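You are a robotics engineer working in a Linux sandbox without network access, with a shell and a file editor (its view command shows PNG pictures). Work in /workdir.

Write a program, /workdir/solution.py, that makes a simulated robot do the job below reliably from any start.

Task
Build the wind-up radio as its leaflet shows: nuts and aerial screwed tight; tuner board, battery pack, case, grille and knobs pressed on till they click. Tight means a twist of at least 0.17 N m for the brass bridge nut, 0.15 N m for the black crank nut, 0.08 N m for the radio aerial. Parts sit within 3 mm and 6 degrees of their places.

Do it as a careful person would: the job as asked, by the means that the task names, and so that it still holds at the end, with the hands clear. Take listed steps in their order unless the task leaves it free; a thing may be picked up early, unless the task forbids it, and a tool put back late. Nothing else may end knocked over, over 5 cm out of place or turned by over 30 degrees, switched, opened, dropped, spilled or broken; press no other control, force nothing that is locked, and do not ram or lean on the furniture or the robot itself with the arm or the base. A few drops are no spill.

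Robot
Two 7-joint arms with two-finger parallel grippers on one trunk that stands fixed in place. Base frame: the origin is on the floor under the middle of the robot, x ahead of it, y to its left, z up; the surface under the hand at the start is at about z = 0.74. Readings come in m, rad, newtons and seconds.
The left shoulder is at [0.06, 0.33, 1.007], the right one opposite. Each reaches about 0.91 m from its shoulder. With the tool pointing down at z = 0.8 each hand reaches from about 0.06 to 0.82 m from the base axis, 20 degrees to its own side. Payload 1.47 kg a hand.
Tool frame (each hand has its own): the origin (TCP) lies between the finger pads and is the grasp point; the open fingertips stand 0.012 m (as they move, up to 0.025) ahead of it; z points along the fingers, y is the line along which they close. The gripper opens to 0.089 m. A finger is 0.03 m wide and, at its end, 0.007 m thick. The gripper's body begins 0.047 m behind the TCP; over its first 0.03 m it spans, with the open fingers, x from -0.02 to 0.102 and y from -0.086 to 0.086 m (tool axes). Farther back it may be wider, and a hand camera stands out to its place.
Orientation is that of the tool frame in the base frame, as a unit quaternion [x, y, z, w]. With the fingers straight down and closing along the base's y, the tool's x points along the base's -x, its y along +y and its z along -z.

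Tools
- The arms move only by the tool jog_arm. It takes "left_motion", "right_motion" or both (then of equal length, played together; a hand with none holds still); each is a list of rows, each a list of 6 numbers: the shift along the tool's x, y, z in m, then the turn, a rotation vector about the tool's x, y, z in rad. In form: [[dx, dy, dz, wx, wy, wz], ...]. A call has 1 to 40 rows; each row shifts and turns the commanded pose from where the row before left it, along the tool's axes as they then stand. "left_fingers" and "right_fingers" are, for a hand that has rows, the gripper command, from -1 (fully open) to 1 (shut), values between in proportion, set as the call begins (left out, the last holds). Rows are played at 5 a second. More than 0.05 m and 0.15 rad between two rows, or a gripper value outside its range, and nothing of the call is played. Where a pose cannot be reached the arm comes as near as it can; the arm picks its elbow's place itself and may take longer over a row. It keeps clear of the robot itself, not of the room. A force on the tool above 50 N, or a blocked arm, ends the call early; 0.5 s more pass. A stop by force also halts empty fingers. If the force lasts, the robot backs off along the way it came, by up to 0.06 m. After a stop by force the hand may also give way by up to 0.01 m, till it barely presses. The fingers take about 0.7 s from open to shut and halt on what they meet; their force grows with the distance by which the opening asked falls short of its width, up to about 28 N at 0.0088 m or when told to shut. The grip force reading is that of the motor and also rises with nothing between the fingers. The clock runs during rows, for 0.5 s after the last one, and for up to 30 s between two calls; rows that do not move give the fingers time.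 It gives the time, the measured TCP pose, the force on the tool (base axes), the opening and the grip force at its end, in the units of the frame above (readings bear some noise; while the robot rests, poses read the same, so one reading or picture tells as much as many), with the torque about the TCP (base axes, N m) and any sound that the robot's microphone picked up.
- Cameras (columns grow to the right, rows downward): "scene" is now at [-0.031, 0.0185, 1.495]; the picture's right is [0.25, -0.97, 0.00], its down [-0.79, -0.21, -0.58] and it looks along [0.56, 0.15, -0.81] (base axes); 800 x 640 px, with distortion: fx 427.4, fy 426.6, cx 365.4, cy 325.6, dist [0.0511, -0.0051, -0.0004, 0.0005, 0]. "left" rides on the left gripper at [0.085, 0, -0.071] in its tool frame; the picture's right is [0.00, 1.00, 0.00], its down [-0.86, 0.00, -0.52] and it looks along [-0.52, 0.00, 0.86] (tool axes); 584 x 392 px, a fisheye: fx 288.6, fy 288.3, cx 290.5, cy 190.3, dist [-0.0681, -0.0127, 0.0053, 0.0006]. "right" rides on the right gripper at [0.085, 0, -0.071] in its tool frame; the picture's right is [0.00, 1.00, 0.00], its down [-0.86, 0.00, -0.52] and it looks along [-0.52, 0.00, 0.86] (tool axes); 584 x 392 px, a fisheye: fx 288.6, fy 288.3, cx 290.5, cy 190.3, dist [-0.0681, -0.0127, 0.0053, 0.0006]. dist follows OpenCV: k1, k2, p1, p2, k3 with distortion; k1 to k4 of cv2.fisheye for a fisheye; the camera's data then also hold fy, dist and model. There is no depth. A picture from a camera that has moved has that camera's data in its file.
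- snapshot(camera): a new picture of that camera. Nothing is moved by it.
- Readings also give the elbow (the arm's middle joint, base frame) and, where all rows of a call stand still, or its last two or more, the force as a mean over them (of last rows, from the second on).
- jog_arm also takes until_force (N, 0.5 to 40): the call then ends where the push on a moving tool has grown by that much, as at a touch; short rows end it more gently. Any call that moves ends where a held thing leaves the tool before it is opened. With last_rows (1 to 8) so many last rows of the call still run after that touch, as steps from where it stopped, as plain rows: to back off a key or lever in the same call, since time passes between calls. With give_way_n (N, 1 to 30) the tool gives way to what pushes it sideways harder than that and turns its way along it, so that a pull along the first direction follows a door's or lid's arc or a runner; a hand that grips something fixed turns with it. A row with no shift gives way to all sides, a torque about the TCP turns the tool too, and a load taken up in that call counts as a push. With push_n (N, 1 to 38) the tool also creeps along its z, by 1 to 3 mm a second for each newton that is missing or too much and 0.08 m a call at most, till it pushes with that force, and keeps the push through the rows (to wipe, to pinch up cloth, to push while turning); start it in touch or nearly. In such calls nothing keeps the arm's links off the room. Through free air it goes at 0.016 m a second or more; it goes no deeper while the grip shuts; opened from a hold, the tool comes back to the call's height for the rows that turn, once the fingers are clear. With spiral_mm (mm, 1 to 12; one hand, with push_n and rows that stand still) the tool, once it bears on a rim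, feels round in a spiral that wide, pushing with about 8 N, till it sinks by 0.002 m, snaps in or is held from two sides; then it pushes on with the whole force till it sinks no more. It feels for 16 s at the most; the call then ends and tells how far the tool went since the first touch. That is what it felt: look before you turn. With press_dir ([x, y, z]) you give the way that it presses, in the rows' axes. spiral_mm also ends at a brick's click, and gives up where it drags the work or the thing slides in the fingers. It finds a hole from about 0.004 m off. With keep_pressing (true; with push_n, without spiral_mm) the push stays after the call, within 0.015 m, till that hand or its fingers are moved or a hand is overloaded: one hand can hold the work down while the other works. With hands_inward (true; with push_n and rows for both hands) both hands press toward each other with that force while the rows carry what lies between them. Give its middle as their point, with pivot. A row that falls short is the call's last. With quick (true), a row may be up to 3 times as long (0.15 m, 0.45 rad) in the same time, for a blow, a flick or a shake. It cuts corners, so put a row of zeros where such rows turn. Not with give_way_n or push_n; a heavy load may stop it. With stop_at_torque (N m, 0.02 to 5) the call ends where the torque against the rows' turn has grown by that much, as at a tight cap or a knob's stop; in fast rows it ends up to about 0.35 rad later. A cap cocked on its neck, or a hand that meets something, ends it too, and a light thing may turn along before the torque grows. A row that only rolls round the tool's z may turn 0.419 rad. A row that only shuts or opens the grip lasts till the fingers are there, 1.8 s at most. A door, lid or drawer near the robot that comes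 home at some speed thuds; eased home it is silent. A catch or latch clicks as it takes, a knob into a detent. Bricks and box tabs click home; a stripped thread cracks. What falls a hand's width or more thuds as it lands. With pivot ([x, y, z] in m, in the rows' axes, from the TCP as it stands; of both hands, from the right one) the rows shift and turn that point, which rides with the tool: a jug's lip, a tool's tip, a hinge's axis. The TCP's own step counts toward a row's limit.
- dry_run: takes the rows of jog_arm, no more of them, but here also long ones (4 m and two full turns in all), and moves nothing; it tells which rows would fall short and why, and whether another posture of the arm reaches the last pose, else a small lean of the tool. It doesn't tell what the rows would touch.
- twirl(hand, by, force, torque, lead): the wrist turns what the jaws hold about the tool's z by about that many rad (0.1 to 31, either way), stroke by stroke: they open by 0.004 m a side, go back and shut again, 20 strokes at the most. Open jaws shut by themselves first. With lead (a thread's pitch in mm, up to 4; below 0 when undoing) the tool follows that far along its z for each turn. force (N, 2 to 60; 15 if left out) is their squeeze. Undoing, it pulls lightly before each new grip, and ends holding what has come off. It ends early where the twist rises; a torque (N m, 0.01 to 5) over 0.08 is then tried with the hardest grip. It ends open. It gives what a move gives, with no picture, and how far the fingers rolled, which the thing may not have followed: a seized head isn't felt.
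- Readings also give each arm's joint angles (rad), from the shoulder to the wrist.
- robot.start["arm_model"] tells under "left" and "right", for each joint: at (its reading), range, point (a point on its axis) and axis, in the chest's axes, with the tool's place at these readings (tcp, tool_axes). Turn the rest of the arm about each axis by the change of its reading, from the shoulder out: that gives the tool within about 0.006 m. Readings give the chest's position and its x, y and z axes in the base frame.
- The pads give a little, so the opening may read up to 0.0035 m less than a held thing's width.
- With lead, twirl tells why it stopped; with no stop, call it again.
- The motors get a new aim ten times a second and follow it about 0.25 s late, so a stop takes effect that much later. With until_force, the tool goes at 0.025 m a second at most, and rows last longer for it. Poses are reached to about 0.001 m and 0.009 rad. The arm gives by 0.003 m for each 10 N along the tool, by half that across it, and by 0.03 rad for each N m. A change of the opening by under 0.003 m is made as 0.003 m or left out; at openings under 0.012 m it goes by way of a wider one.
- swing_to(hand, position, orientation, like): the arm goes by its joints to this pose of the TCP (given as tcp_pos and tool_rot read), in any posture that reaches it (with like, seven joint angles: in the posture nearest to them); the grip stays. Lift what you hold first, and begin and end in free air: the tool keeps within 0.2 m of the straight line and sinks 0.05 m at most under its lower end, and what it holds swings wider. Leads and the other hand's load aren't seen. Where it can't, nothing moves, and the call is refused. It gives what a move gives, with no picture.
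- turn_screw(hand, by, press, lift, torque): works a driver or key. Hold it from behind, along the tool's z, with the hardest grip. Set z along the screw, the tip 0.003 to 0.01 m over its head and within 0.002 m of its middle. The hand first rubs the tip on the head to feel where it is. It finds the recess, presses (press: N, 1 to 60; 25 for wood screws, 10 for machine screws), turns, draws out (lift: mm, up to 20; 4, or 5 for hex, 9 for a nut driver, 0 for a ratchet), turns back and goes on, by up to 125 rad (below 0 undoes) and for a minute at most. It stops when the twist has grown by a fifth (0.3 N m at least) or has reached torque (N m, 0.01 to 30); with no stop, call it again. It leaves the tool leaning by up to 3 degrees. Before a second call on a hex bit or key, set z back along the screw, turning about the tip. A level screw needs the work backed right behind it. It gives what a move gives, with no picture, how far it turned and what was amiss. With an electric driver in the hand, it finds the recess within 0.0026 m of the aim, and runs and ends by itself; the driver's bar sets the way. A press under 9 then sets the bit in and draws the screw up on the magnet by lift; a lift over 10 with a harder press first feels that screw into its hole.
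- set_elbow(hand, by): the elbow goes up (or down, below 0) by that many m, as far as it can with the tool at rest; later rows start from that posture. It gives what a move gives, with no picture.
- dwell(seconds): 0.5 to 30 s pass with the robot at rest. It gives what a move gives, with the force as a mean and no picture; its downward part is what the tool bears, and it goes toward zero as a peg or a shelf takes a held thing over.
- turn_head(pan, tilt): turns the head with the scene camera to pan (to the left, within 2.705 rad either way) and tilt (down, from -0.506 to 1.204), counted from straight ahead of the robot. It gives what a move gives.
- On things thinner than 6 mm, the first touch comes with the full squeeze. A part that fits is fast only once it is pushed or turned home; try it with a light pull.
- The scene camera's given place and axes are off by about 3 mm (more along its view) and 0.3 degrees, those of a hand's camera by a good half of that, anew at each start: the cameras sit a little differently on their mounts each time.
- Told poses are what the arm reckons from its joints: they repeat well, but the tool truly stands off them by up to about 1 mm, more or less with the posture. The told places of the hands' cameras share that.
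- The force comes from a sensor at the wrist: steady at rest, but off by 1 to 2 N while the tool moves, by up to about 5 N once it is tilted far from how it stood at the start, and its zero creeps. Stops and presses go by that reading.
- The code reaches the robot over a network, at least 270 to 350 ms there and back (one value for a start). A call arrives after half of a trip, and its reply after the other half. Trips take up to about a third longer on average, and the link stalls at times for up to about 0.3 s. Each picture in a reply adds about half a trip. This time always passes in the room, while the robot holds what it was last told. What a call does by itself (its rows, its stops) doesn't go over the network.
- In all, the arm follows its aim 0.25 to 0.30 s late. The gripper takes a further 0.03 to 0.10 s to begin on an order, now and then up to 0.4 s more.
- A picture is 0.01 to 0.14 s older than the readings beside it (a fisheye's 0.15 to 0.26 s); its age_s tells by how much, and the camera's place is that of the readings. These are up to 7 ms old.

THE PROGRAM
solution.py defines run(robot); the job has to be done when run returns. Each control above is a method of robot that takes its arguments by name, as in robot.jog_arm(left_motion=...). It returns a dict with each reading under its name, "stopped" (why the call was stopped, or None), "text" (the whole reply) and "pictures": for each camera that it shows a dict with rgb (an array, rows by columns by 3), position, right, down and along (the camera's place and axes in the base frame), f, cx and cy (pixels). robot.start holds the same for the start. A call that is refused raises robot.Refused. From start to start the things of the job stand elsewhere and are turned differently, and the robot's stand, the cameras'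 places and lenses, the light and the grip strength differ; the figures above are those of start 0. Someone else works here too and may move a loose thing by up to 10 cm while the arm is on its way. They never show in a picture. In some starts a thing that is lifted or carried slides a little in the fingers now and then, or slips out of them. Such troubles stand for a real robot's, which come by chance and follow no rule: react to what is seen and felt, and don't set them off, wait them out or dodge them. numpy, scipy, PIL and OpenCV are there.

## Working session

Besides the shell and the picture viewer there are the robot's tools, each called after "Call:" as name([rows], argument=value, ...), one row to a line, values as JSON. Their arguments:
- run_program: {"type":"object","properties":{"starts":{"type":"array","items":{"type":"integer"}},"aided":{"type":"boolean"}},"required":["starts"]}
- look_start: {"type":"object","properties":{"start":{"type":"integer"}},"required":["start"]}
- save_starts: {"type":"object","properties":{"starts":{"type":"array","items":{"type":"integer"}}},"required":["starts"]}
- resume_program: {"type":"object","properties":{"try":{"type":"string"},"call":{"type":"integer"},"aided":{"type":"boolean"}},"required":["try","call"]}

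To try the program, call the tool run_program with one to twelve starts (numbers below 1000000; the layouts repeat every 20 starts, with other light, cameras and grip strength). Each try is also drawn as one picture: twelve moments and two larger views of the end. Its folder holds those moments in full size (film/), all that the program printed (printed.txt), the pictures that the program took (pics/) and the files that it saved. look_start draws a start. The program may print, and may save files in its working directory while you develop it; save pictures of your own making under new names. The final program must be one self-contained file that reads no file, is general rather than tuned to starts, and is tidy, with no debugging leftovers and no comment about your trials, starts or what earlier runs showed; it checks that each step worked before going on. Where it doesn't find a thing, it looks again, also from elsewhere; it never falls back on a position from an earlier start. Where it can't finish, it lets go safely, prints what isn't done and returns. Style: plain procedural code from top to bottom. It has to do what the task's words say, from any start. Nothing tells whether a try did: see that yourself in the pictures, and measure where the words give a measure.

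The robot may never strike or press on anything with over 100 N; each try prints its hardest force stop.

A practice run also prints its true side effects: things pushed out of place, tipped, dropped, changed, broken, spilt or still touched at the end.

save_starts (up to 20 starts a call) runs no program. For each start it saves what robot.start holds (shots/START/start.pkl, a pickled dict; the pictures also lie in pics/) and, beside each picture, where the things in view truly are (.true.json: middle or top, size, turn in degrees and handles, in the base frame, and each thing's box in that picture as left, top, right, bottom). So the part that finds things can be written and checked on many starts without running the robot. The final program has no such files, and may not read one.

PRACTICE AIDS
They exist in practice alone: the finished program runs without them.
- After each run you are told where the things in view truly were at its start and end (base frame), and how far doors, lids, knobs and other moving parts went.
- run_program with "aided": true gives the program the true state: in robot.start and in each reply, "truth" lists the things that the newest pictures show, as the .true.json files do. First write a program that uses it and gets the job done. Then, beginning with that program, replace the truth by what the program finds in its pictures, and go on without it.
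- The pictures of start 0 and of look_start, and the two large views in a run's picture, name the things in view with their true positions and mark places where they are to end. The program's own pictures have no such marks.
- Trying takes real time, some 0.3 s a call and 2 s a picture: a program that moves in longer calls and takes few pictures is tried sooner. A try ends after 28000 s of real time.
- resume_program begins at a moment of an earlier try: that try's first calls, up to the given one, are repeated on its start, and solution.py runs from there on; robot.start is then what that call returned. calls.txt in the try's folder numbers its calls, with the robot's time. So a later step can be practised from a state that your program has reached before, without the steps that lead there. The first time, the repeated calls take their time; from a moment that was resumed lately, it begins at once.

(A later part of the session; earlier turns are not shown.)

```bash
cd /workdir/w; cat t78.py; cat build.py; cat devrun.py; cat exp_full.py
```

```text
from fake import *
st=pickle.load(open('../shots/233/start.pkl','rb'))
print({k:v for k,v in st.items() if 'joint' in k or 'tcp' in k or 'chest' in k or 'elbow' in k})
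R=SimpleNamespace(start=st); job=new_job(R); job.robot=Fake(job)
for h in HANDS:
    g=terrain(job); j=angles(job,h)
    _,p,a=limb(job,h,j); print(h,j*MIRRORED[h],overrun(j*MIRRORED[h]).max(),arm_room(job,p[3],p[5],a[4]*MIRRORED[h][4],g))
    try: park(job,h); print('parked',job.robot.log)
    except Trouble as e: print(e)
import glob
open('/workdir/solution.py','w').write(''.join(open(f).read() for f in sorted(glob.glob('/workdir/w/src/*.py'))))
import os
os.environ['OMP_NUM_THREADS']=os.environ['OPENBLAS_NUM_THREADS']='1'
import sys,traceback
exec(compile(open('/workdir/w/lib.py').read(),'lib','exec'))
cv2.setNumThreads(1)
REAL=sys.stdout
D=SimpleNamespace(n=0,t=0,views=0,job=None,cpu=0,last=None)
def log(*a): print('%4d %6.1f'%(D.n,D.t),*a,flush=True)
def say(*a): log('##',*a); print(*a,file=REAL,flush=True)
class Proxy:
    def __init__(s,r): s.r=r; s.start=r.start; s.Refused=r.Refused
    def __getattr__(s,name):
        def call(**k):
            try: r=getattr(s.r,name)(**k)
            except s.r.Refused as e: D.n+=1; log('REFUSED',name,e,*([k['hand'],np.round(D.last[k['hand']+'_joint angles'],2),np.round(k['like'],2),np.round(D.last[k['hand']+'_tcp_pos'],2),np.round(k['position'],2),np.round(k['orientation'],2)] if name=='swing_to' else [])); raise
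            if name=='dry_run':
                D.n+=1
                if 'short' in r['text']: log(' . dry_run',r['text'][:200].replace('\n',' '))
                return r
            D.n+=1; D.t=r.get('t',D.t); D.last=r
            h=k.get('hand') or ('left' if 'left_motion' in k else 'right' if 'right_motion' in k else None)
            ex=[l for l in r['text'].split('\n') if l.strip() and not l.startswith(('left_','right_','t:','chest','head pan')) and 'joints allow' not in l and not l.startswith(('hardest press','stops so far'))]
            ex=[l.replace("the force on the tool changed by as much as was asked; the commanded pose now lies on the row's line, as far along as the tool got",'touch') for l in ex]
            if name=='swing_to':
                dev=np.abs(np.array(r[h+'_joint angles'])-k['like']).max()
                if dev>.15: log('POSTURE',h,np.round(k['like'],2),np.round(r[h+'_joint angles'],2))
            if name not in('snapshot','dwell'):
                a={x:(len(y) if 'motion' in x else np.round(y,3)) for x,y in k.items() if x not in('hand','position','orientation','like')}
                log(' .',name,h,' '.join(f'{x.replace(h+"_","") if h else x}={y}' for x,y in a.items()),*([(np.array(r[h+'_tcp_pos'])*1e3).round(1),'F',r[h+'_force'],'Tz',r[h+'_ft_torque'][2],'w%.1f'%(r[h+'_grip_width']*1e3)] if h else []),' | '.join(ex)[:400])
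            return r
        return call
def dump(job,name):
    pickle.dump((D.n,{k:v for k,v in vars(job).items() if k not in('robot',)}|{'reading':{k:v for k,v in job.reading.items() if k!='pictures'}}),open(name+'.pkl','wb')); log('saved',name)
def restore(robot,path):
    n,d=pickle.load(open(path,'rb')); job=SimpleNamespace(**d); job.robot=robot; D.n=n; job.failures=[]; job.leniency=0
    for t in job.things:
        if t.step: t.step=next(s for s in STEPS if s.kind==t.step.kind and np.allclose(s.place[:2,3],t.step.place[:2,3],atol=.002))
    return job
def wrap(name,before=None,after=None):
    f=globals()[name]
    def g(*a,**k):
        c=before(*a,**k) if before else None
        try: r=f(*a,**k)
        except Trouble as e:
            if after: after(c,e,*a,**k)
            raise
        if after: after(c,r,*a,**k)
        return r
    globals()[name]=g
def keep(view,tag,**info):
    D.views+=1; v={k:x for k,x in vars(view).items() if k in('axes','tool','eye','dist','focus','centre','width','screens')}; v['rgb']=(view.rgb*255).round().astype(np.uint8)
    os.makedirs('v',exist_ok=True); pickle.dump((v,info),open(f'v/{D.n:04d}_{tag}.pkl','wb'))
def brief(t): return '%s%s tilt%.0f c%.1f s%.2f%s'%(t.kind,(middle(t.kind,t.pose)*1e3).round(),np.degrees(tilt(t.pose)),t.colour,t.share,'' if t.sure else '?')
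def diff(a,b): e=inverse(a)@b; return '%s %s'%((e[:3,3]*1e3).round(1),np.degrees(rotvec(e)).round(1))
def lean(T): return round(np.degrees(np.arctan2(T[2,0],-T[2,2])))
def gdesc(P,w):
    tip=carry(P,[0,0,tip_reach(w)])*1e3
    return 'w%.0f th%.0f tip%s'%(w*1e3,np.degrees(np.arctan2(P[2,0],-P[2,2])),tip.round())
exec(compile(open('/workdir/w/hooks.py').read(),'hooks','exec'))
def run(robot):
    sys.stdout=open('log.txt','w')
    try:
        exec(compile(open('/workdir/w/exp.py').read(),'exp','exec'),globals()); experiment(Proxy(robot))
    except BaseException: say(traceback.format_exc()[-900:])
    finally: import resource; log('cpu %.0f rss %d'%(time.process_time(),resource.getrusage(0).ru_maxrss//1024)); sys.stdout=REAL
def experiment(robot):
    job=new_job(robot)
    if take_stock(job):
        for step in STEPS:
            if not carry_out(job,step): break
    dump(job,'end'); leave(job)
    say('undone',[s.kind for s in STEPS if not is_done(job,s)],'troubles',D.troubles[:12])
```

```bash
cd /workdir/w; cat src/f_plan.py src/i_run.py
```

```text
# ---------------------------------------------------------------------------------------------------- planning


def stage(kind, x, y, z, entry, slack=4.5, finish="set"):
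    """A part's place on the chassis, the height at which it first meets what takes it, how far over its place it may
    come to rest when lightly set in (all in mm), and how it is made fast."""
    return SimpleNamespace(kind=kind, place=frame(np.array([x, y, z]) * MM), entry=(entry - z) * MM, slack=slack * MM,
                           finish=finish)


STEPS = [stage("dynamo", 41.2, 35, 11.7, 21.5), stage("drum", -50, 35, 12, 111),
         stage("cream gear", -15, 35, 11.7, 54.5), stage("red gear", 15, 35, 11.7, 54.5),
         stage("spacer", -92, 35, 11.7, 64.5), stage("spacer", 74, 35, 11.7, 64.5), stage("bridge", -9, 35, 47, 111),
         stage("brass nut", -92, 35, 53, 64.5, 8.7, "screw"), stage("brass nut", 74, 35, 53, 64.5, 8.7, "screw"),
         stage("battery", 94, -35, 12, 27.7, 12, "press"), stage("tuner", 20, -35, 23.7, 32.5, 4.5, "press"),
         stage("speaker", -68, -35, 11.7, 21.5), stage("case", 0, 0, 11.7, 52, 4.5, "press"),
         stage("knob", -3, -31, 75.3, 85, 5, "press"), stage("knob", 43, -31, 75.3, 85, 5, "press"),
         stage("grille", -68, -35, 75, 80.7, 4.6, "press"), stage("crank", -50, 35, 92, 111),
         stage("aerial", 98, 45, 75.7, 85.7, 7.2, "screw"), stage("black nut", -50, 35, 101, 111, 8, "screw")]

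# Where a part may be pinched: the width, the direction of the pads' faces in degrees from its x, the upright line
# (x, y, z0, z1) midway between the pads in mm, and how much speaks against it.
HANDLES = {"dynamo": [(27.6, 0, 0, 0, 0, 21.8, 0)], "drum": [(16, 0, 0, 0, 14, 80, 0)],
           "spacer": [(15.6, 0, 0, 0, 0, 35.2, 0)],
           "cream gear": [(42.8, 0, 0, 0, 15, 24, 0), (12.8, 0, 0, 0, 24, 34.2, 0.5), (17.6, 0, 0, 0, 0, 15, 0.5)],
           "red gear": [(38.4, 0, 0, 0, 24, 33, 0), (13.2, 0, 0, 0, 0, 14.5, 0.5)], "bridge": [(26, 0, 1, 0, 0, 6, 0)],
           "brass nut": [(24, 0, 0, 0, 3, 14.2, 0)], "black nut": [(24.6, 0, 0, 0, 0, 16, 0)],
           "battery": [(28, 0, -2, 0, 1, 49, 0), (28, 0, 2, 0, 1, 49, 0), (14, 90, 0, 0, 1, 49, 0.3)],
           "tuner": [(64.4, 90, -0.7, 4, 3, 17.6, 0), (51.6, 90, 0, 4, 20, 61, 0.5), (19.6, 90, -23, 4, 4.5, 19.6, 2),
                     (16.8, 90, 23, 4, 4.5, 17.6, 2.5)], "case": [(20, 0, 0, 16.5, 63, 78, 0)],
           "speaker": [(55.6, 0, 0, 0, 41.7, 48.3, 0), (32, 0, 0, 0, 0, 20, 0)],
           "knob": [(24.8, 0, 0, 0, 0, 15.8, 0)], "grille": [(57.8, 0, 0, 0, 0, 12.3, 0)],
           "crank": [(23.6, 0, 0, 0, 0, 8.6, 0), (13.4, 0, 26, 0, 0, 8.4, 0.5), (67.4, 90, 21.9, 0, 0, 8.4, 4)],
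           "aerial": [(15.4, 0, 0, 0, 10, 31, 0), (5.6, 0, 0, 0, 31, 84, 0.5)]}
# From what slant, in degrees, a part that is let go on the table still comes to stand upright.
SLANTS = {"dynamo": 30, "drum": 20, "cream gear": 10, "red gear": 5, "spacer": 10, "brass nut": 20, "black nut": 25,
          "tuner": 35, "speaker": 10, "knob": 25, "grille": 70, "crank": 25, "bridge": 0, "case": 0}
# How far, in mm, the flat parts fall when they are turned over: lower down, the hand would meet the table.
FALLS = {"brass nut": 6, "grille": 15}
PAD = np.array([14.7, 36]) * MM
PAD_PLACES = [(0, 1.3), (0, 5), (0, 9), (-11, 4), (11, 4), (-7, 7), (7, 7)]
REGRIP = 5.0
SHOVE = 0.035


@functools.cache
def grips(kind):
    """All ways to hold this kind of thing: the tool's poses in its frame, the widths, and how insecure they are."""
    poses, widths, costs = [], [], []
    for width, side, x, y, z0, z1, dislike in HANDLES[kind]:
        tip, line = tip_reach(width * MM), np.linspace([x, y, z0], [x, y, z1], 40) * MM
        corners = np.array(list(itertools.product((-PAD[0], PAD[0]), np.array([-1, 1]) * (width / 2 * MM + GAP), [tip])))
        anchors = np.linspace([x, y, z0 + 3], [x, y, z1 - 3], int(np.clip((z1 - z0) / 3, 2, 5))) * MM
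        for yaw, lean in itertools.product((side, side + 180), range(0, 360, 10)):
            axes = pointing(np.radians(yaw), np.radians(lean))
            for anchor, (aside, depth) in itertools.product(anchors, PAD_PLACES):
                pose = frame(anchor - axes @ [aside * MM, 0, tip - depth * MM], axes)
                touch, hull = carry(inverse(pose), line), carry(inverse(pose), HULLS[kind])
                on_pads = (np.abs(touch[:, 0]) < PAD[0] - MM) & (touch[:, 2] < tip) & (touch[:, 2] > tip - PAD[1])
                held = (z1 - z0) * on_pads.mean()
                beyond = np.abs(hull[:, 1]) - width / 2 * MM
                in_the_way = ((beyond > 0.6 * MM) & (np.abs(hull[:, 0]) < PAD[0] + 1.5 * MM)
                              & ((beyond < GAP + 0.015) | (hull[:, 2] < tip - 0.035)))
                if (held > min(6.5, 0.65 * (z1 - z0)) and (depth > 2 or lean % 180 == 0) and hull[:, 2].min() > -43 * MM
                        and not (in_the_way & (hull[:, 2] < tip + MM)).any()
                        and clearance(SHAPES[kind], carry(pose, corners)).min() > MM):
                    poses.append(pose)
                    widths.append(width * MM)
                    costs.append(dislike + 0.03 * abs(aside) + 6 / min(held, 20) + 0.5 / depth + 0.6 * (lean > 0)
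                                 + 5 * (length(hull - CAMERA[:3, 3]).min() < 0.065))
    return SimpleNamespace(poses=np.array(poses), widths=np.array(widths), costs=np.array(costs), gap=GAP)


def pinches(kind, pose):
    """Like grips, but any way at all to pinch a thing from above as it lies, with the fingers barely open."""
    closings = [pose[:3, 2], *(pose @ spins(kind)[:12])[:, :3, 1]] if kind in ROUND else [*pose[:3, :3].T]
    lengthwise = pose[:3, np.ptp(HULLS[kind], axis=0).argmax()]
    if kind not in ROUND and np.sort(np.abs(pose[2, :3]))[1] > 0.35:
        closings.append(unit(np.cross(lengthwise, UP)))
    centre, ticks, poses, widths, costs = middle(kind, pose), np.arange(-54, 55) * MM, [], [], []
    for closing, lean in itertools.product(closings, np.radians(range(-48, 49, 12))):
        if abs(closing[2]) > 0.5:
            continue
        along = rot(lean * closing) @ unit(closing * closing[2] - UP)
        axes = np.column_stack([np.cross(closing, along), closing, along])
        plane = centre + ticks[:, None, None] * axes[:, 0] + ticks[:, None] * along
        faces = [0.2 - cast_at(SHAPES[kind], pose, plane + 0.2 * side * closing, -side * closing)[0] for side in (1, -1)]
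        faces = np.maximum.accumulate(np.maximum(faces, -1), 2)
        held, swept = maximum_filter1d(faces, 23, 1)[:, ::4, :-5:2], maximum_filter1d(faces, 35, 1)[:, ::4, 5::2]
        top = ((carry(pose, HULLS[kind]) - centre) @ along).min()
        for row, column in np.argwhere((held > -1).all(0) & (swept - held < 0.3 * MM).all(0) & (held.sum(0) < OPEN - 6 * MM)):
            aside, tip, width = ticks[4 * row], ticks[2 * column + 4], round(held[:, row, column].sum(), 3)
            if tip - top < 0.05:
                place = centre + axes @ [aside, -np.diff(held[:, row, column])[0] / 2, tip - tip_reach(width)]
                poses += [inverse(pose) @ frame(place, axes * [side, side, 1]) for side in (1, -1)]
                widths += [width] * 2
                costs += [80 * np.hypot(aside, tip - 8 * MM)] * 2
    return SimpleNamespace(poses=np.reshape(poses, (-1, 4, 4)), widths=np.array(widths), costs=np.array(costs), gap=2.5 * MM)


def spins(kind):
    """The turns about its axis that leave a thing looking the same."""
    count = 24 if kind in ROUND else 2 if kind == "battery" else 1
    return np.array([frame(axes=rot([0, 0, 2 * np.pi * i / count])) for i in range(count)])


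def levelled(kind, pose):
    """The pose of a round thing spun till its y is level."""
    return pose @ frame(axes=rot([0, 0, np.arctan2(pose[2, 1], pose[2, 0]) * (kind in ROUND)]))


def backed(tools, by):
    return tools @ frame([0, 0, -by])


def awkwardness(job, grip, poses, chosen, ground):
    """For each pose of the thing and each chosen grip: the tool's pose, and how much it leans and is crowded."""
    tools = (poses[:, None] @ grip.poses[chosen]).reshape(-1, 4, 4)
    widths = np.tile(grip.widths[chosen], len(poses))
    lean = np.arccos(np.clip(-tools[:, 2, 2], -1, 1))
    cost = np.where((lean < 1.13) & (np.abs(tools[:, 2, 1]) < 0.5), 1.2 * lean ** 2 + 6 * tools[:, 2, 1] ** 2, np.inf)
    for width, back in itertools.product(set(widths), (0, 0.02, 0.04)):
        rows = np.flatnonzero(np.isfinite(cost) & (widths == width) & ((lean > 0.1) | (back == 0)))
        for some in np.array_split(rows, len(rows) // 300 + 1):
            cost[some] += crowding(job, backed(tools[some], back), width, ground, grip.gap) * (0.1 if back else 1)
    return tools, cost


def effort(job, grip, poses, chosen, ground, rise=0.09):
    """What it costs each hand, at each pose of the thing and by each chosen grip, to hold it there and lift it."""
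    tools, cost = awkwardness(job, grip, poses, chosen, ground)
    costs, rows = np.tile(cost, (2, 1)), np.flatnonzero(np.isfinite(cost))
    for (side, hand), some in itertools.product(enumerate(HANDS), np.array_split(rows, len(rows) // 500 + 1)):
        costs[side, some] += np.maximum(*(postures(job, hand, there, ground)[1] for there in (
            tools[some], frame([0, 0, rise]) @ tools[some]))) / 2
    return costs.reshape(2, len(poses), len(chosen))


def layings(kind):
    """The ways to put a thing down: its axes when let go, the number of the rest that it falls into, and the risk."""
    ways, halves = [], spins(kind)[::12 if kind in ROUND else 1, :3, :3]
    stands = [rest @ half for rest in rests(kind)[kind not in SLANTS:] for half in halves]
    for number, stand in enumerate(stands):
        upright = stand[2, 2] > 0.99
        most = SLANTS[kind] if upright else 0 if stand[2, 2] < -0.99 else 20
        for slant, axis in itertools.product(range(-most, most + 1, 5), np.eye(3)[kind in ROUND:2]):
            ways.append((rot(np.radians(slant) * axis) @ stand, number, 2 * (slant / (most + 5)) ** 2 + 1.5 * (not upright)))
    return stands, *map(np.array, zip(*ways))


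def free_spots(job, thing, goal):
    """Some roomy places on the table on the way from the thing to its goal, and what speaks against each."""
    free = job.open_ground & job.table & (heights([other for other in job.things if other is not thing]) < TABLE + MM)
    room = cv2.distanceTransform(np.uint8(free), cv2.DIST_L2, 5)[::5, ::5].ravel() * CELL - min(RADII[thing.kind], 0.035)
    places = GROUND[::5, ::5].reshape(-1, 2)
    cost = np.where(room > 0.012, 25 * np.maximum(0.06 - room, 0) + 8 * np.maximum(np.abs(places[:, 0] - 0.45) - 0.13, 0)
                    + 2 * length(places - thing.pose[:2, 3]) + 3 * length(places - goal[:2, 3]), np.inf)
    spots = []
    while len(spots) < 14 and np.isfinite(cost.min()):
        spots.append((places[cost.argmin()], cost.min()))
        cost[length(places - spots[-1][0]) < 0.065] = np.inf
    return spots


def seats(job, step):
    """The poses in which a part sits rightly."""
    return job.chassis.pose @ step.place @ spins(step.kind)


def final_effort(job, step, ground):
    """For each hand and grip, what it costs to put the part in. Under a press, it slides up between the fingers."""
    grip = grips(step.kind)
    lean = np.arccos(np.clip(-grip.poses[:, 2, 2], -1, 1))
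    allowed = np.flatnonzero(lean < (0.55 if step.kind in SLANTS else 1.13))
    poses = frame([0, 0, -3 * MM if step.finish == "press" else -0.5 * MM]) @ seats(job, step)
    costs = np.full((2, len(lean)), np.inf)
    costs[:, allowed] = effort(job, grip, poses, allowed, ground, step.entry + 0.045).min(1)
    return costs + grip.costs + 2 * lean


def move_plan(cost, side, grip, number, pose, laying=None):
    """A way to go on with a part: the hand, its grip on the part, the part's pose as that grip sees it, and the pose
    in which to lay it down afresh (None if it goes straight to its place)."""
    return SimpleNamespace(cost=cost, hand=HANDS[side], grip=grip.poses[number], width=grip.widths[number], gap=grip.gap,
                           pose=pose, laying=laying)


def taking_effort(job, grip, poses, chosen, ground):
    """The effort of taking a part, which grows the more the try is like one that has failed."""
    costs = effort(job, grip, poses, chosen, ground)
    for hand, failed in job.failures:
        likeness = np.einsum("pij,gjk,ik->pg", poses[:, :3, :3], grip.poses[chosen, :3, :3], failed[:3, :3])
        costs[HANDS.index(hand)] += 0.5 + 2.5 * np.exp(3 * (likeness - 3)) + 0.5 * job.random.random(likeness.shape)
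    return costs


def plan(job, thing, step):
    """The best way, if any, to go on with a part: straight to its place, by way of the table, or out of a tight spot."""
    kind, ground, grip = thing.kind, terrain(job, thing), grips(thing.kind)
    poses = levelled(kind, thing.pose) @ spins(kind)[:12 if kind in ROUND else 1]
    final, spots, plans = final_effort(job, step, ground), free_spots(job, thing, seats(job, step)[0]), []
    chosen = np.flatnonzero(np.isfinite(final).any(0))
    direct = taking_effort(job, grip, poses, chosen, ground) + final[:, None, chosen]
    if np.isfinite(direct).any():
        side, spin, number = np.unravel_index(direct.argmin(), direct.shape)
        plans.append(move_plan(direct.min(), side, grip, chosen[number], poses[spin]))
    if spots and direct.min(initial=np.inf) > final.min() + REGRIP + 3:
        plans += detours(job, kind, poses, final, spots, ground)
    if spots and (not plans or len(job.failures) % 4 == 3):
        plans = rescues(job, kind, poses[0], spots, ground) or plans
    return min(plans, key=lambda plan: plan.cost, default=None)


def release(kind, attitude, place):
    """The pose in which a thing with this attitude is let go at a place on the table."""
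    return resting(kind, attitude, place, TABLE + FALLS.get(kind, 0) * MM * (0.2 < abs(attitude[2, 2]) < 0.4))


def laid_out(kind, attitude, spots):
    """The poses of a thing with this attitude on the table, at each spot and turned twelve ways about the vertical."""
    lying = np.array([release(kind, yaw @ attitude, (0, 0)) for yaw in rot(np.outer(np.arange(12) * np.pi / 6, UP))])
    return np.concatenate([frame([*place, 0]) @ lying for place, _ in spots])


def laying_effort(job, kind, grip, number, start, attitude, spots, ground):
    """The poses of a part with this attitude on the spots, and what it costs each hand to bring it there by this grip."""
    lying = laid_out(kind, attitude, spots)
    turn = 3 - np.trace(lying[:, :3, :3] @ start[:3, :3].T, axis1=1, axis2=2)
    taken = (ground[2][cells(placed(lying, SKINS[kind]))] > TABLE + MM).any(1)
    costs = np.where(taken, np.inf, 0.15 * turn + np.repeat([cost for _, cost in spots], len(lying) // len(spots)))
    return lying, costs + effort(job, grip, lying, [number], ground)[..., 0]


def detours(job, kind, poses, final, spots, ground):
    """Good plans for laying a part down so that it can be taken better."""
    grip, plans = grips(kind), []
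    stands, axes, outcomes, risks = layings(kind)
    every, bare = np.arange(len(grip.costs)), [np.full_like(ground[0], TABLE)] * 4

    def on_bare_table(attitudes):
        lying = np.array([release(kind, attitude, (0.5, 0.2)) for attitude in attitudes])
        return awkwardness(job, grip, lying, every, bare)[1].reshape(len(lying), -1)

    taking, laying, onward = on_bare_table(stands), on_bare_table(axes) + risks[:, None] + grip.costs + REGRIP, final
    for _ in range(3):
        prospects = laying + (taking + onward.min(0)).min(1)[outcomes, None]
        onward = np.minimum(final, prospects.min(0) + REGRIP)
    chosen = np.flatnonzero(np.isfinite(prospects.min(0)))
    first = taking_effort(job, grip, poses, chosen, ground)

    @functools.cache
    def afterwards(outcome):
        costs = taking[outcome] + onward
        numbers = np.unique(np.argsort(costs + 0.3 * job.random.random(costs.shape))[:, :8])
        costs = effort(job, grip, laid_out(kind, stands[outcome], spots), numbers, ground) + onward[:, None, numbers]
        costs = costs.min((0, 2)).reshape(len(spots), -1)
        return costs.min(1).repeat(costs.shape[1]) if kind in ROUND and abs(stands[outcome][2, 2]) > 0.99 else costs.ravel()

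    hopes = first.min(1) + prospects.min(0)[chosen]
    for side, column in zip(*np.unravel_index(np.argsort(hopes.ravel())[:40], hopes.shape)):
        if hopes[side, column] >= min([plan.cost for plan in plans] + [np.inf]) - 4:
            break
        number, start = chosen[column], poses[first[side, :, column].argmin()]
        for way in np.argsort(prospects[:, number])[:4]:
            if np.isfinite(prospects[way, number]):
                lying, costs = laying_effort(job, kind, grip, number, start, axes[way], spots, ground)
                costs = (costs[side] + afterwards(outcomes[way]) + first[side, :, column].min() + risks[way]
                         + grip.costs[number] + REGRIP)
                if np.isfinite(costs.min()):
                    plans.append(move_plan(costs.min(), side, grip, number, start, lying[costs.argmin()]))
    return plans


def rescues(job, kind, pose, spots, ground):
    """Good plans for picking a part out of a tight spot, to lay it down in the open just as it is. A bridge that
    stands on its edge is let go aslant, so that it comes to lie flat."""
    grip, plans, attitude = pinches(kind, pose), [], pose[:3, :3]
    if kind == "bridge" and abs(pose[2, 2]) < 0.1:
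        attitude = rot(job.random.choice([-0.42, 0.42]) * pose[:3, 0]) @ attitude
    first = taking_effort(job, grip, pose[None], np.arange(len(grip.costs)), ground)[:, 0] + grip.costs
    for side, number in zip(*np.unravel_index(np.argsort(first.ravel())[:20], first.shape)):
        lying, costs = laying_effort(job, kind, grip, number, pose, attitude, spots, ground)
        costs = costs[side] + first[side, number]
        if np.isfinite(costs.min()):
            plans.append(move_plan(costs.min(), side, grip, number, pose, lying[costs.argmin()]))
    return plans


def shoving(job, thing):
    """The best way to push a part clear with shut fingers: the hand, and the tool's poses before and after."""
    ground, floor = terrain(job, thing), heights([other for other in job.things if other is not thing])
    points, centre, sweeps, costs = carry(thing.pose, SKINS[thing.kind]), middle(thing.kind, thing.pose), [], []
    for heading in np.arange(24) * np.pi / 12:
        way, across, _ = rot(heading * UP).T
        passed = points + np.linspace(0.2, 1, 5)[:, None, None] * SHOVE * way
        hindered = 40 * (above(floor, passed) < -2 * MM).mean() + 8 * (above(ground[2], passed[-1]) < -2 * MM).mean()
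        if not (job.open_ground & job.table)[cells(centre + 3 * SHOVE * way)]:
            continue
        for quarter, aside, depth in itertools.product(range(4), (-6 * MM, 0, 6 * MM), (5 * MM, 9 * MM, 14 * MM, 22 * MM)):
            start = centre + (((points - centre) @ way).min() - PAD[0] - GAP) * way + aside * across
            start[2] = points[:, 2].max() - depth + tip_reach(0)
            axes = pointing(heading + quarter * np.pi / 2)
            sweeps.append([frame(start + share * (SHOVE + GAP) * way, axes) for share in np.linspace(0, 1, 4)])
            costs.append(hindered + 100 * abs(aside) + 8 * MM / depth + job.random.random())
    sweeps, totals = np.reshape(sweeps, (-1, 4, 4, 4)), np.full((2, len(costs)), np.inf)
    for some in np.array_split(np.arange(len(costs)), 12) if costs else []:
        tools = sweeps[some].reshape(-1, 4, 4)
        for side, hand in enumerate(HANDS):
            hardship = crowding(job, tools, 0, ground, 0) + postures(job, hand, tools, ground)[1]
            totals[side, some] = np.take(costs, some) + hardship.reshape(-1, 4).max(1)
    if not np.isfinite(totals).any():
        raise Trouble(f"no way was found to take the {thing.kind} or to push it clear")
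    side, number = np.unravel_index(totals.argmin(), totals.shape)
    return HANDS[side], sweeps[number, 0], sweeps[number, -1]


# ---------------------------------------------------------------------------------------------------- the job

PATIENCE = 1500


def new_job(robot):
    return SimpleNamespace(robot=robot, reading=dict(robot.start), arm_model=robot.start["arm_model"], things=[], held=None,
                           chassis=None, clicked=False, wall=-0.45, offsets={hand: np.zeros(3) for hand in HANDS}, busy="left",
                           failures=[], leniency=0.0, random=np.random.default_rng(0))


def seated(job, step):
    return next((thing for thing in job.things if thing.step is step), None)


def is_done(job, step):
    return bool(seated(job, step) and seated(job, step).fast)


def tidy_up(job):
    """After trouble: lays a load down, and finds the radio again if it may have moved."""
    if job.held:
        put_back(job)
    if not job.chassis.sure:
        find_radio(job)


def fetch(job, step):
    """Takes a part for this step, laying it down afresh till it is held as it goes in."""
    for _ in range(4):
        thing = find(job, step.kind)
        way = plan(job, thing, step)
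        if way is None:
            shove(job, thing)
            raise Trouble(f"the {step.kind} lay where it couldn't be taken, and was pushed aside")
        job.failures.append((way.hand, way.pose @ way.grip))
        take(job, thing, way)
        if way.laying is None:
            return thing
        lay_down(job, way.laying)
        job.failures = []
    raise Trouble(f"the {step.kind} still lies badly")


def work_on(job, step):
    """Takes a step of the leaflet from wherever it stands to its end."""
    thing = seated(job, step)
    in_fingers = thing is None
    if in_fingers:
        thing = fetch(job, step)
        put_in(job, step)
    elif not job.clicked:
        look_round(job, middle(thing.kind, thing.pose), 0.13 + RADII[thing.kind], 1)
        thing.hand = job.busy
        inspect(job, thing)
    if step.finish == "press":
        press(job, thing, in_fingers)
    elif step.finish == "screw":
        screw(job, thing, in_fingers)
    else:
        if in_fingers:
            withdraw(job, thing)
            inspect(job, thing)
        thing.fast = True


def carry_out(job, step):
    """Tries a step till it is done. Tells whether it is."""
    job.failures, job.leniency, job.clicked, begun = [], 0.0, False, job.reading["t"]
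    for attempt in range(24):
        try:
            tidy_up(job)
            doubtful = [thing for thing in loose(job) if thing.kind == step.kind and dubious(thing)]
            if doubtful and attempt % 4 == 3:
                look_elsewhere(job, doubtful[0])
            work_on(job, step)
        except (Trouble, job.robot.Refused) as trouble:
            print(f"{step.kind}: {trouble}")
        if is_done(job, step) or job.reading["t"] > begun + PATIENCE:
            break
    return is_done(job, step)


def take_stock(job):
    """Finds the things on the table. Tells whether the chassis is among them."""
    for attempt in range(3):
        try:
            views = survey(job, attempt)
            find_furnishings(job, views)
            find_parts(job, views, job.open_ground)
            return True
        except (Trouble, job.robot.Refused) as trouble:
            print(trouble)
    return False


def leave(job):
    """Puts down what is still held, and takes the hands away from the table."""
    for _ in range(3):
        try:
            if job.held:
                put_back(job)
            for hand in sorted(HANDS, key=lambda hand: hand != job.busy):
                park(job, hand)
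            return
        except (Trouble, job.robot.Refused) as trouble:
            print(trouble)


def run(robot):
    job = new_job(robot)
    if take_stock(job):
        for step in STEPS:
            if not carry_out(job, step):
                break
    leave(job)
    undone = [step.kind for step in STEPS if not is_done(job, step)]
    print("Not done: " + ", ".join(undone) if undone else "The radio is built.")
```

```bash
cd /workdir/w; cat src/g_look.py; cat fake.py; cat exp.py
```

```text
# ---------------------------------------------------------------------------------------------------- looking

SURVEY = [("left", 0.37, 0.5), ("left", 0.63, 0.5), ("left", 0.63, 0.24), ("left", 0.37, 0.24),
          ("right", 0.37, -0.3), ("right", 0.63, -0.3), ("right", 0.63, -0.03), ("right", 0.37, -0.03)]
AIM = np.array([-np.sin(0.42), 0, np.cos(0.42)])


def photograph(job, hand):
    act(job, "dwell", seconds=0.5)
    return make_view(job.robot.snapshot(camera=hand)["pictures"][hand], opening(job, hand), job.offsets[hand])


def open_wide(job, hand):
    if opening(job, hand) < OPEN - 2 * MM:
        set_fingers(job, hand, OPEN)


def camera_at(eye, axes):
    """The pose of the tool with these axes that has its camera here."""
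    return frame(eye - axes @ CAMERA[:3, 3], axes)


def look_round(job, place, distance, count, along=np.zeros(3)):
    """Pictures of a place from several sides, taken by the hand that gets there best; if it can, along a given line."""
    ground = terrain(job)
    ways = list(itertools.product(np.arange(12) * np.pi / 6, (-0.25, 0.1, 0.5, 0.9), (0, 0.05, 0.11)))
    tools = np.array([camera_at(place - (distance + more) * pointing(yaw, lean) @ AIM, pointing(yaw, lean))
                      for yaw, lean, more in ways])
    eyes = placed(tools, CAMERA[None, :3, 3])[:, 0]
    hidden = (above(ground[0], place + np.linspace(0.25, 1, 16)[:, None, None] * (eyes - place)) < 0).any(0)
    cost = crowding(job, frame([0, 0, -0.02]) @ tools, OPEN, ground) + 4 * hidden + [20 * more for _, _, more in ways]
    cost += 0.3 * job.random.random(len(cost)) - 12 * np.minimum(np.abs(unit(eyes - place) @ along), 0.6)
    costs = [cost + postures(job, hand, tools, ground)[1] for hand in HANDS]
    side = np.argmin(np.sort(np.minimum(costs, 20))[:, :20].mean(1) - 0.5 * (np.array(HANDS) == job.busy))
    hand, cost, views = HANDS[side], costs[side], []
    open_wide(job, hand)
    while len(views) < count and np.isfinite(cost.min()):
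        turn = 3 - np.trace(tools[:, :3, :3] @ tool(job, hand)[:3, :3].T, axis1=1, axis2=2)
        best = (cost + 0.2 * turn).argmin()
        try:
            travel(job, hand, tools[best])
            views.append(photograph(job, hand))
            cost += 8 * np.exp(-(length(unit(eyes - place) - unit(eyes[best] - place)) / 0.6) ** 2)
        except Trouble:
            cost[length(eyes - eyes[best]) < 0.06] = np.inf
        cost[best] = np.inf
    if not views:
        raise Trouble("no hand gets to where it could see the place")
    return views


def missing(job):
    """The kinds of the parts whose whereabouts aren't known."""
    kinds = [step.kind for step in STEPS]
    for thing in job.things:
        if thing.kind in kinds:
            kinds.remove(thing.kind)
    return kinds


def loose(job):
    return [thing for thing in job.things if thing.kind not in ("chassis", "rack", "leaflet") and not thing.step]


def dubious(thing):
    return not thing.sure and not credible(thing, 0.7)


def on_radio(job, thing):
    return (np.abs(carry(inverse(job.chassis.pose), middle(thing.kind, thing.pose))[:2]) < SHAPES["chassis"][0, 5:7]).all()


def bare(job):
    """The cells of the ground over which no loose part is known to lie."""
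    return heights(loose(job)) < TABLE + MM


def forget(job, things):
    job.things = [thing for thing in job.things if not any(thing is other for other in things)]


def recognise(job, views, allowed, leniency, hints=()):
    """Looks in the views for the missing parts, for as long as more of them turn up."""
    hints = [*hints, *(("aerial", rack.pose @ AERIAL_IN_RACK) for rack in job.things if rack.kind == "rack")]
    hints = [(kind, pose) for kind, pose in hints if allowed[cells(middle(kind, pose))]]
    for view in views:
        study(view, job.table, job.things)
    for count in (4, 10, 10):
        wanted = missing(job)
        if identify(wanted, views, allowed & bare(job), job.things, count, hints, -leniency) == wanted and count > 4:
            break
        hints = []


def examine(job, place, radius, kind=None):
    """Looks closely at all that lies about a place, and most carefully at a part of the kind that is wanted now."""
    views = look_round(job, place, 0.13 + 1.1 * radius, 3)
    near = [thing for thing in loose(job) if length((middle(thing.kind, thing.pose) - place)[:2]) < radius]
    forget(job, near)
    known = len(job.things)
    allowed = job.open_ground & (length(GROUND - place[:2]) < radius + 0.01)
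    recognise(job, views, allowed, job.leniency, [(thing.kind, thing.pose) for thing in near])
    for thing in job.things[known:]:
        centre = middle(thing.kind, thing.pose)
        thing.sure = length((centre - place)[:2]) < 0.07
        if thing.kind in MARKS and thing.sure and not find_ends(job, thing, views):
            thing.sure = thing.kind == kind and find_ends(job, thing, look_round(job, centre, 0.16, 2, thing.pose[:3, 2]))


def contacts_show(view, end):
    """Whether this end of the battery shows two spots that are less green than its middle."""
    slips = np.array(list(itertools.product(np.arange(-3, 3.1, 0.5), np.arange(-2, 2.1, 0.5), (-2, 0, 2)))) * MM
    greenness = cv2.GaussianBlur(np.log((view.rgb[..., 1] + 0.03) / (view.rgb[..., 0] + 0.03)), (0, 0), 0.7)
    green = sample(greenness, pixels(view, carry(end, slips[:, None] + np.outer([-7, 7, -1.5, 0, 1.5], [0, MM, 0]))))
    return (green[:, 2:].min(1) - green[:, :2].max(1)).max() > 0.11


def hole_shows(view, end):
    """Whether this end of a nut or knob shows a dark spot in its middle."""
    slips = np.array(list(itertools.product(np.arange(-2, 2.1, 0.5), np.arange(-2, 2.1, 0.5), [0]))) * MM
    spots = np.vstack([np.zeros(3), rot(np.outer(np.arange(8) * np.pi / 4, UP)) @ [6 * MM, 0, 0]])
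    brightness = cv2.GaussianBlur(np.log(view.rgb.mean(2) + 0.01), (0, 0), 0.9)
    bright = sample(brightness, pixels(view, carry(end, slips[:, None] + spots)))
    return (np.sort(bright[:, 1:])[:, 1] - bright[:, 0]).max() > 0.3


# The parts whose ends differ by little but a mark: the end that bears it (1 is the top), and the test for it.
MARKS = {"battery": (1, contacts_show), "black nut": (-1, hole_shows), "knob": (-1, hole_shows)}


def find_ends(job, thing, views):
    """Turns a part's pose end for end if its mark is at the other end. Tells whether the views are clear."""
    (marked, shows), vote = MARKS[thing.kind], 0.0
    screens = screens_near(thing.kind, thing.pose, [other for other in job.things if other is not thing])
    for view, side in itertools.product(views, (-1, 1)):
        end = thing.pose @ frame(MIDDLES[thing.kind] * (1 + side))
        facing = side * end[:3, 2] @ unit(view.eye - end[:3, 3])
        if facing > 0.2 and unhidden(view, carry(end, np.outer([-7, 0, 7], [0, MM, 0])), view.screens + screens).all():
            vote += side * marked * (facing - 0.2) * (1 if shows(view, end) else -1)
    if vote < 0:
        thing.pose = turned(thing.pose, np.pi * thing.pose[:3, 0], middle(thing.kind, thing.pose))
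    return abs(vote) > 0.1


def survey(job, afresh):
    """Takes pictures all over the table, from above; afresh, it takes them from other places than before."""
    views = []
    for hand, x, y in SURVEY:
        eye = [x, y, 1.1] + bool(afresh) * job.random.uniform([-0.07, -0.07, -0.03], [0.03, 0.07, 0])
        tools = np.array([camera_at(eye, pointing(yaw, lean)) for yaw in (0, -0.3, 0.3) for lean in (0.54, 0.35, 0.15)])
        strain = postures(job, hand, tools, terrain(job))[1] + 0.5 * np.arange(len(tools))
        open_wide(job, hand)
        travel(job, hand, tools[strain.argmin()])
        views.append(photograph(job, hand))
        views[-1].hand = hand
    return views


def find_furnishings(job, views):
    """Checks the cameras' places, and finds the table and the large things on it."""
    for hand in HANDS:
        own = [view for view in views if view.hand == hand]
        error = np.median([camera_error(view) for view in own], 0)
        job.offsets[hand] = job.offsets[hand] + error
        for view in own:
            view.eye = view.eye + view.tool[:3, :3] @ error
    job.table, job.things = find_table(views), []
    job.wall = GROUND[job.table][:, 1].min() - 0.035
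    for view in views:
        study(view, job.table, [])
    identify(["leaflet"], views, job.table, job.things, 2)
    job.open_ground = open_ground(job.table, job.things[0] if job.things else None)
    if "chassis" in identify(["case", "chassis", "rack"], views, job.open_ground, job.things, 2):
        raise Trouble("the chassis wasn't found")
    job.chassis = next(thing for thing in job.things if thing.kind == "chassis")
    job.chassis.sure = True


def find_parts(job, views, allowed):
    """Finds the missing parts in the survey's pictures, and looks closely where those leave a doubt."""
    unvisited = allowed.copy()
    for _ in range(4):
        for leniency in (0.0, 0.8):
            recognise(job, views, unvisited, leniency)
        for thing in loose(job):
            thing.sure = thing.sure or credible(thing, 0.5) and tilt(thing.pose) < 0.02 and thing.kind != "battery"
        doubts = [middle(thing.kind, thing.pose) for thing in loose(job) if dubious(thing)]
        doubts, free = [place for place in doubts if unvisited[cells(place)]], unvisited & bare(job)
        guesses = [*odd_places(views, free, 1), *(place for kind in dict.fromkeys(missing(job))
                                                  for place in likely_places(kind, views, free, job.things, 1)[:1])]
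        for place in doubts or [place + 0.015 * UP for place in guesses]:
            if unvisited[cells(place)] and (doubts or missing(job)):
                examine(job, place, 0.05)
                unvisited &= length(GROUND - place[:2]) > 0.04
        if not missing(job):
            return


def look_elsewhere(job, thing):
    """Makes sure that a part that is hard to make out was rightly recognised: if its like lies elsewhere, it wasn't."""
    views = survey(job, True)
    forget(job, [thing])
    find_parts(job, views, job.open_ground & (length(GROUND - middle(thing.kind, thing.pose)[:2]) > 0.04))
    if thing.kind in missing(job):
        job.things.append(thing)


def find(job, kind):
    """A loose part of this kind whose pose is well known; one that lies on the radio comes first. One that is gone
    is looked for nearby, then everywhere, then nearby again with less evidence asked for."""
    place = None
    for attempt in range(6):
        things = [thing for thing in loose(job) if thing.kind == kind]
        doubtful = [thing for thing in things if not thing.sure]
        if doubtful or kind in missing(job) and place is not None and attempt % 2 == 0:
            place = middle(kind, doubtful[0].pose) if doubtful else place
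            for radius in (0.05, 0.13):
                examine(job, place, radius + RADII[kind] * (kind in ("case", "bridge")), kind)
                if kind not in missing(job):
                    break
                job.leniency = min(job.leniency + 0.3, 1.4)
        elif things and (kind not in missing(job) or attempt > 3):
            return max(things, key=lambda thing: on_radio(job, thing))
        else:
            find_parts(job, survey(job, True), job.open_ground)
            job.leniency = min(job.leniency + 0.3 * (kind in missing(job)), 1.4)
    raise Trouble(f"the {kind} wasn't found")
from show import *
class Refused(Exception): pass
class Fake:
    Refused=Refused
    def __init__(s,job): s.job=job; s.log=[]; s.minroom=1
    def put(s,h,j):
        T=limb(s.job,h,j)[0]; return {f'{h}_tcp_pos':T[:3,3],f'{h}_tool_rot':Rotation.from_matrix(T[:3,:3]).as_quat(),f'{h}_joint angles':j,'text':'','stopped':None}
    def run(s,k):
        h='left' if 'left_motion' in k else 'right'; T=tool(s.job,h); way=[]
        for r in k[h+'_motion']: T=T@frame(r[:3],rot(r[3:])); way.append(T)
        return h,track(s.job,h,angles(s.job,h),way)
    def jog_arm(s,**k):
        h,J=s.run(k); s.log.append('j%d'%(len(J)-1)); r=s.put(h,J[-1])
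        if h+'_fingers' in k: r[h+'_grip_width']=max((1-k[h+'_fingers'])/2*OPEN,s.job.held.width if s.job.held else 0)
        return r
    def dry_run(s,**k): h,J=s.run(k); return {'text':'' if (np.abs(J)[:,[0,2,4,6]]<3.05).all() else 'short'}
    def swing_to(s,hand,position,orientation,like):
        s.log.append('S'); T=frame(position,Rotation.from_quat(orientation).as_matrix()); return s.put(hand,track(s.job,hand,like,[T,T])[-1])
def trial(path,k,verbose=False):
    job=loadjob(f'{path}/s{k}'); st=STEPS[k]; job.robot=R=Fake(job); ts=[t for t in loose(job) if t.kind==st.kind]
    if not ts: return 'none'
    t=ts[0]; stage='plan'
    try:
        w=plan(job,t,st); h=w.hand; t.hand,t.width=h,w.width; G=w.pose@w.grip; set_fingers(job,h,w.width+2*w.gap); R.log=[]
        stage='pick'; travel(job,h,backed(G,stand_off(t,G))); R.log.append('|'); move(job,h,G); t.in_hand=inverse(w.grip); job.held=t; set_fingers(job,h,0); move(job,h,raised(G,.025)); R.log[-3:]=[]
        if w.laying is not None: stage='lay'; travel(job,h,raised(w.laying,.025)@w.grip)
        else:
            stage='put'; tools=seats(job,st)@w.grip; n,_=best_tool(job,tools,[h],t.width,st.entry+.025); travel(job,h,raised(tools[n],st.entry+.025))
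        return h[0]+' '+''.join(R.log)
    except Trouble as e: return f'FAIL {stage} {e} '+''.join(R.log)
if __name__=='__main__':
    for path in sys.argv[1:]:
        path,*ks=path.split(':')
        for k in map(int,ks) if ks else range(19):
            if os.path.exists(f'../runs/{path}/s{k}.pkl'): print(path,k,STEPS[k].kind,trial(path,k),flush=True)
CASES=[([0.01,-0.3,-0.35,2.01,-2.22,-0.97,1.78],[0.06,-0.25,-0.06,2.28,-0.44,0.63,0.42]),
([-1.3,-0.66,0.9,2.49,-2.59,-1.17,1.4],[-0.14,-0.29,0.14,2.39,-0.39,0.68,0.27]),
([0.13,-0.5,0.01,2.59,-2.83,-0.84,-0.97],[1.37,0.34,-0.57,1.9,-0.72,1.42,1.97]),
([-2.17,-0.7,1.08,2.39,-2.48,-1.22,0.5],[-0.27,-0.3,0.17,2.37,-0.37,0.67,0.14]),
([1.23,-0.7,-0.72,2.58,2.27,-0.66,-2.05],[-1.26,-0.74,0.61,2.42,1.17,1.23,-2.34])]
REC=[]
def go(job,j):
    T=limb(job,'left',np.array(j))[0]; a=angles(job,'left')
    try: act(job,'swing_to',hand='left',position=T[:3,3].tolist(),orientation=Rotation.from_matrix(T[:3,:3]).as_quat().tolist(),like=list(map(float,j)))
    except job.robot.Refused: REC.append((a,j,None)); return 'X'
    REC.append((a,j,angles(job,'left'))); d=np.abs(angles(job,'left')-j).max(); return '.' if d<.15 else '(%.1f)'%d
def experiment(robot):
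    job=new_job(robot); take_stock(job); st=STEPS[15]; t=find(job,'grille')
    job.failures=[('right',np.eye(4))]*30; w=plan(job,t,st); take(job,t,w); say(w.hand)
    travel(job,'left',frame([.45,.3,1.05],pointing(0)))
    try:
      for a,b in CASES:
        a,b=np.array(a),np.array(b)
        s=''.join(go(job,j) for j in np.linspace(angles(job,'left'),b,7)[1:] if limb(job,'left',j)[0][2,3]>.92)
        s+=' in '+''.join(go(job,j) for j in np.linspace(b,a,9)[1:]); here=angles(job,'left')
        s+=' out '
        for share in (1,.85,.7,.55,.4,.25,.12):
            r=go(job,here+share*(b-here)); s+=r
            if r!='X': break
        s+=' '+''.join(go(job,j) for j in np.linspace(angles(job,'left'),b,5)[1:])
        say(s,here.round(2))
      rng=np.random.default_rng(0); g=terrain(job); s=''
      while len(s)<70:
        T=frame(rng.uniform([.3,.1,1.0],[.6,.5,1.15]),pointing(rng.uniform(-3.1,3.1),rng.uniform(-1,1)))
        (j,),(c,)=postures(job,'left',T[None],g)
        if c<7 and min(limb(job,'left',q)[0][2,3] for q in np.linspace(angles(job,'left'),j,11))>.93: s+=go(job,j)[0]
      say(s)
    finally: pickle.dump(REC,open('rec.pkl','wb')); dump(job,'end')
```

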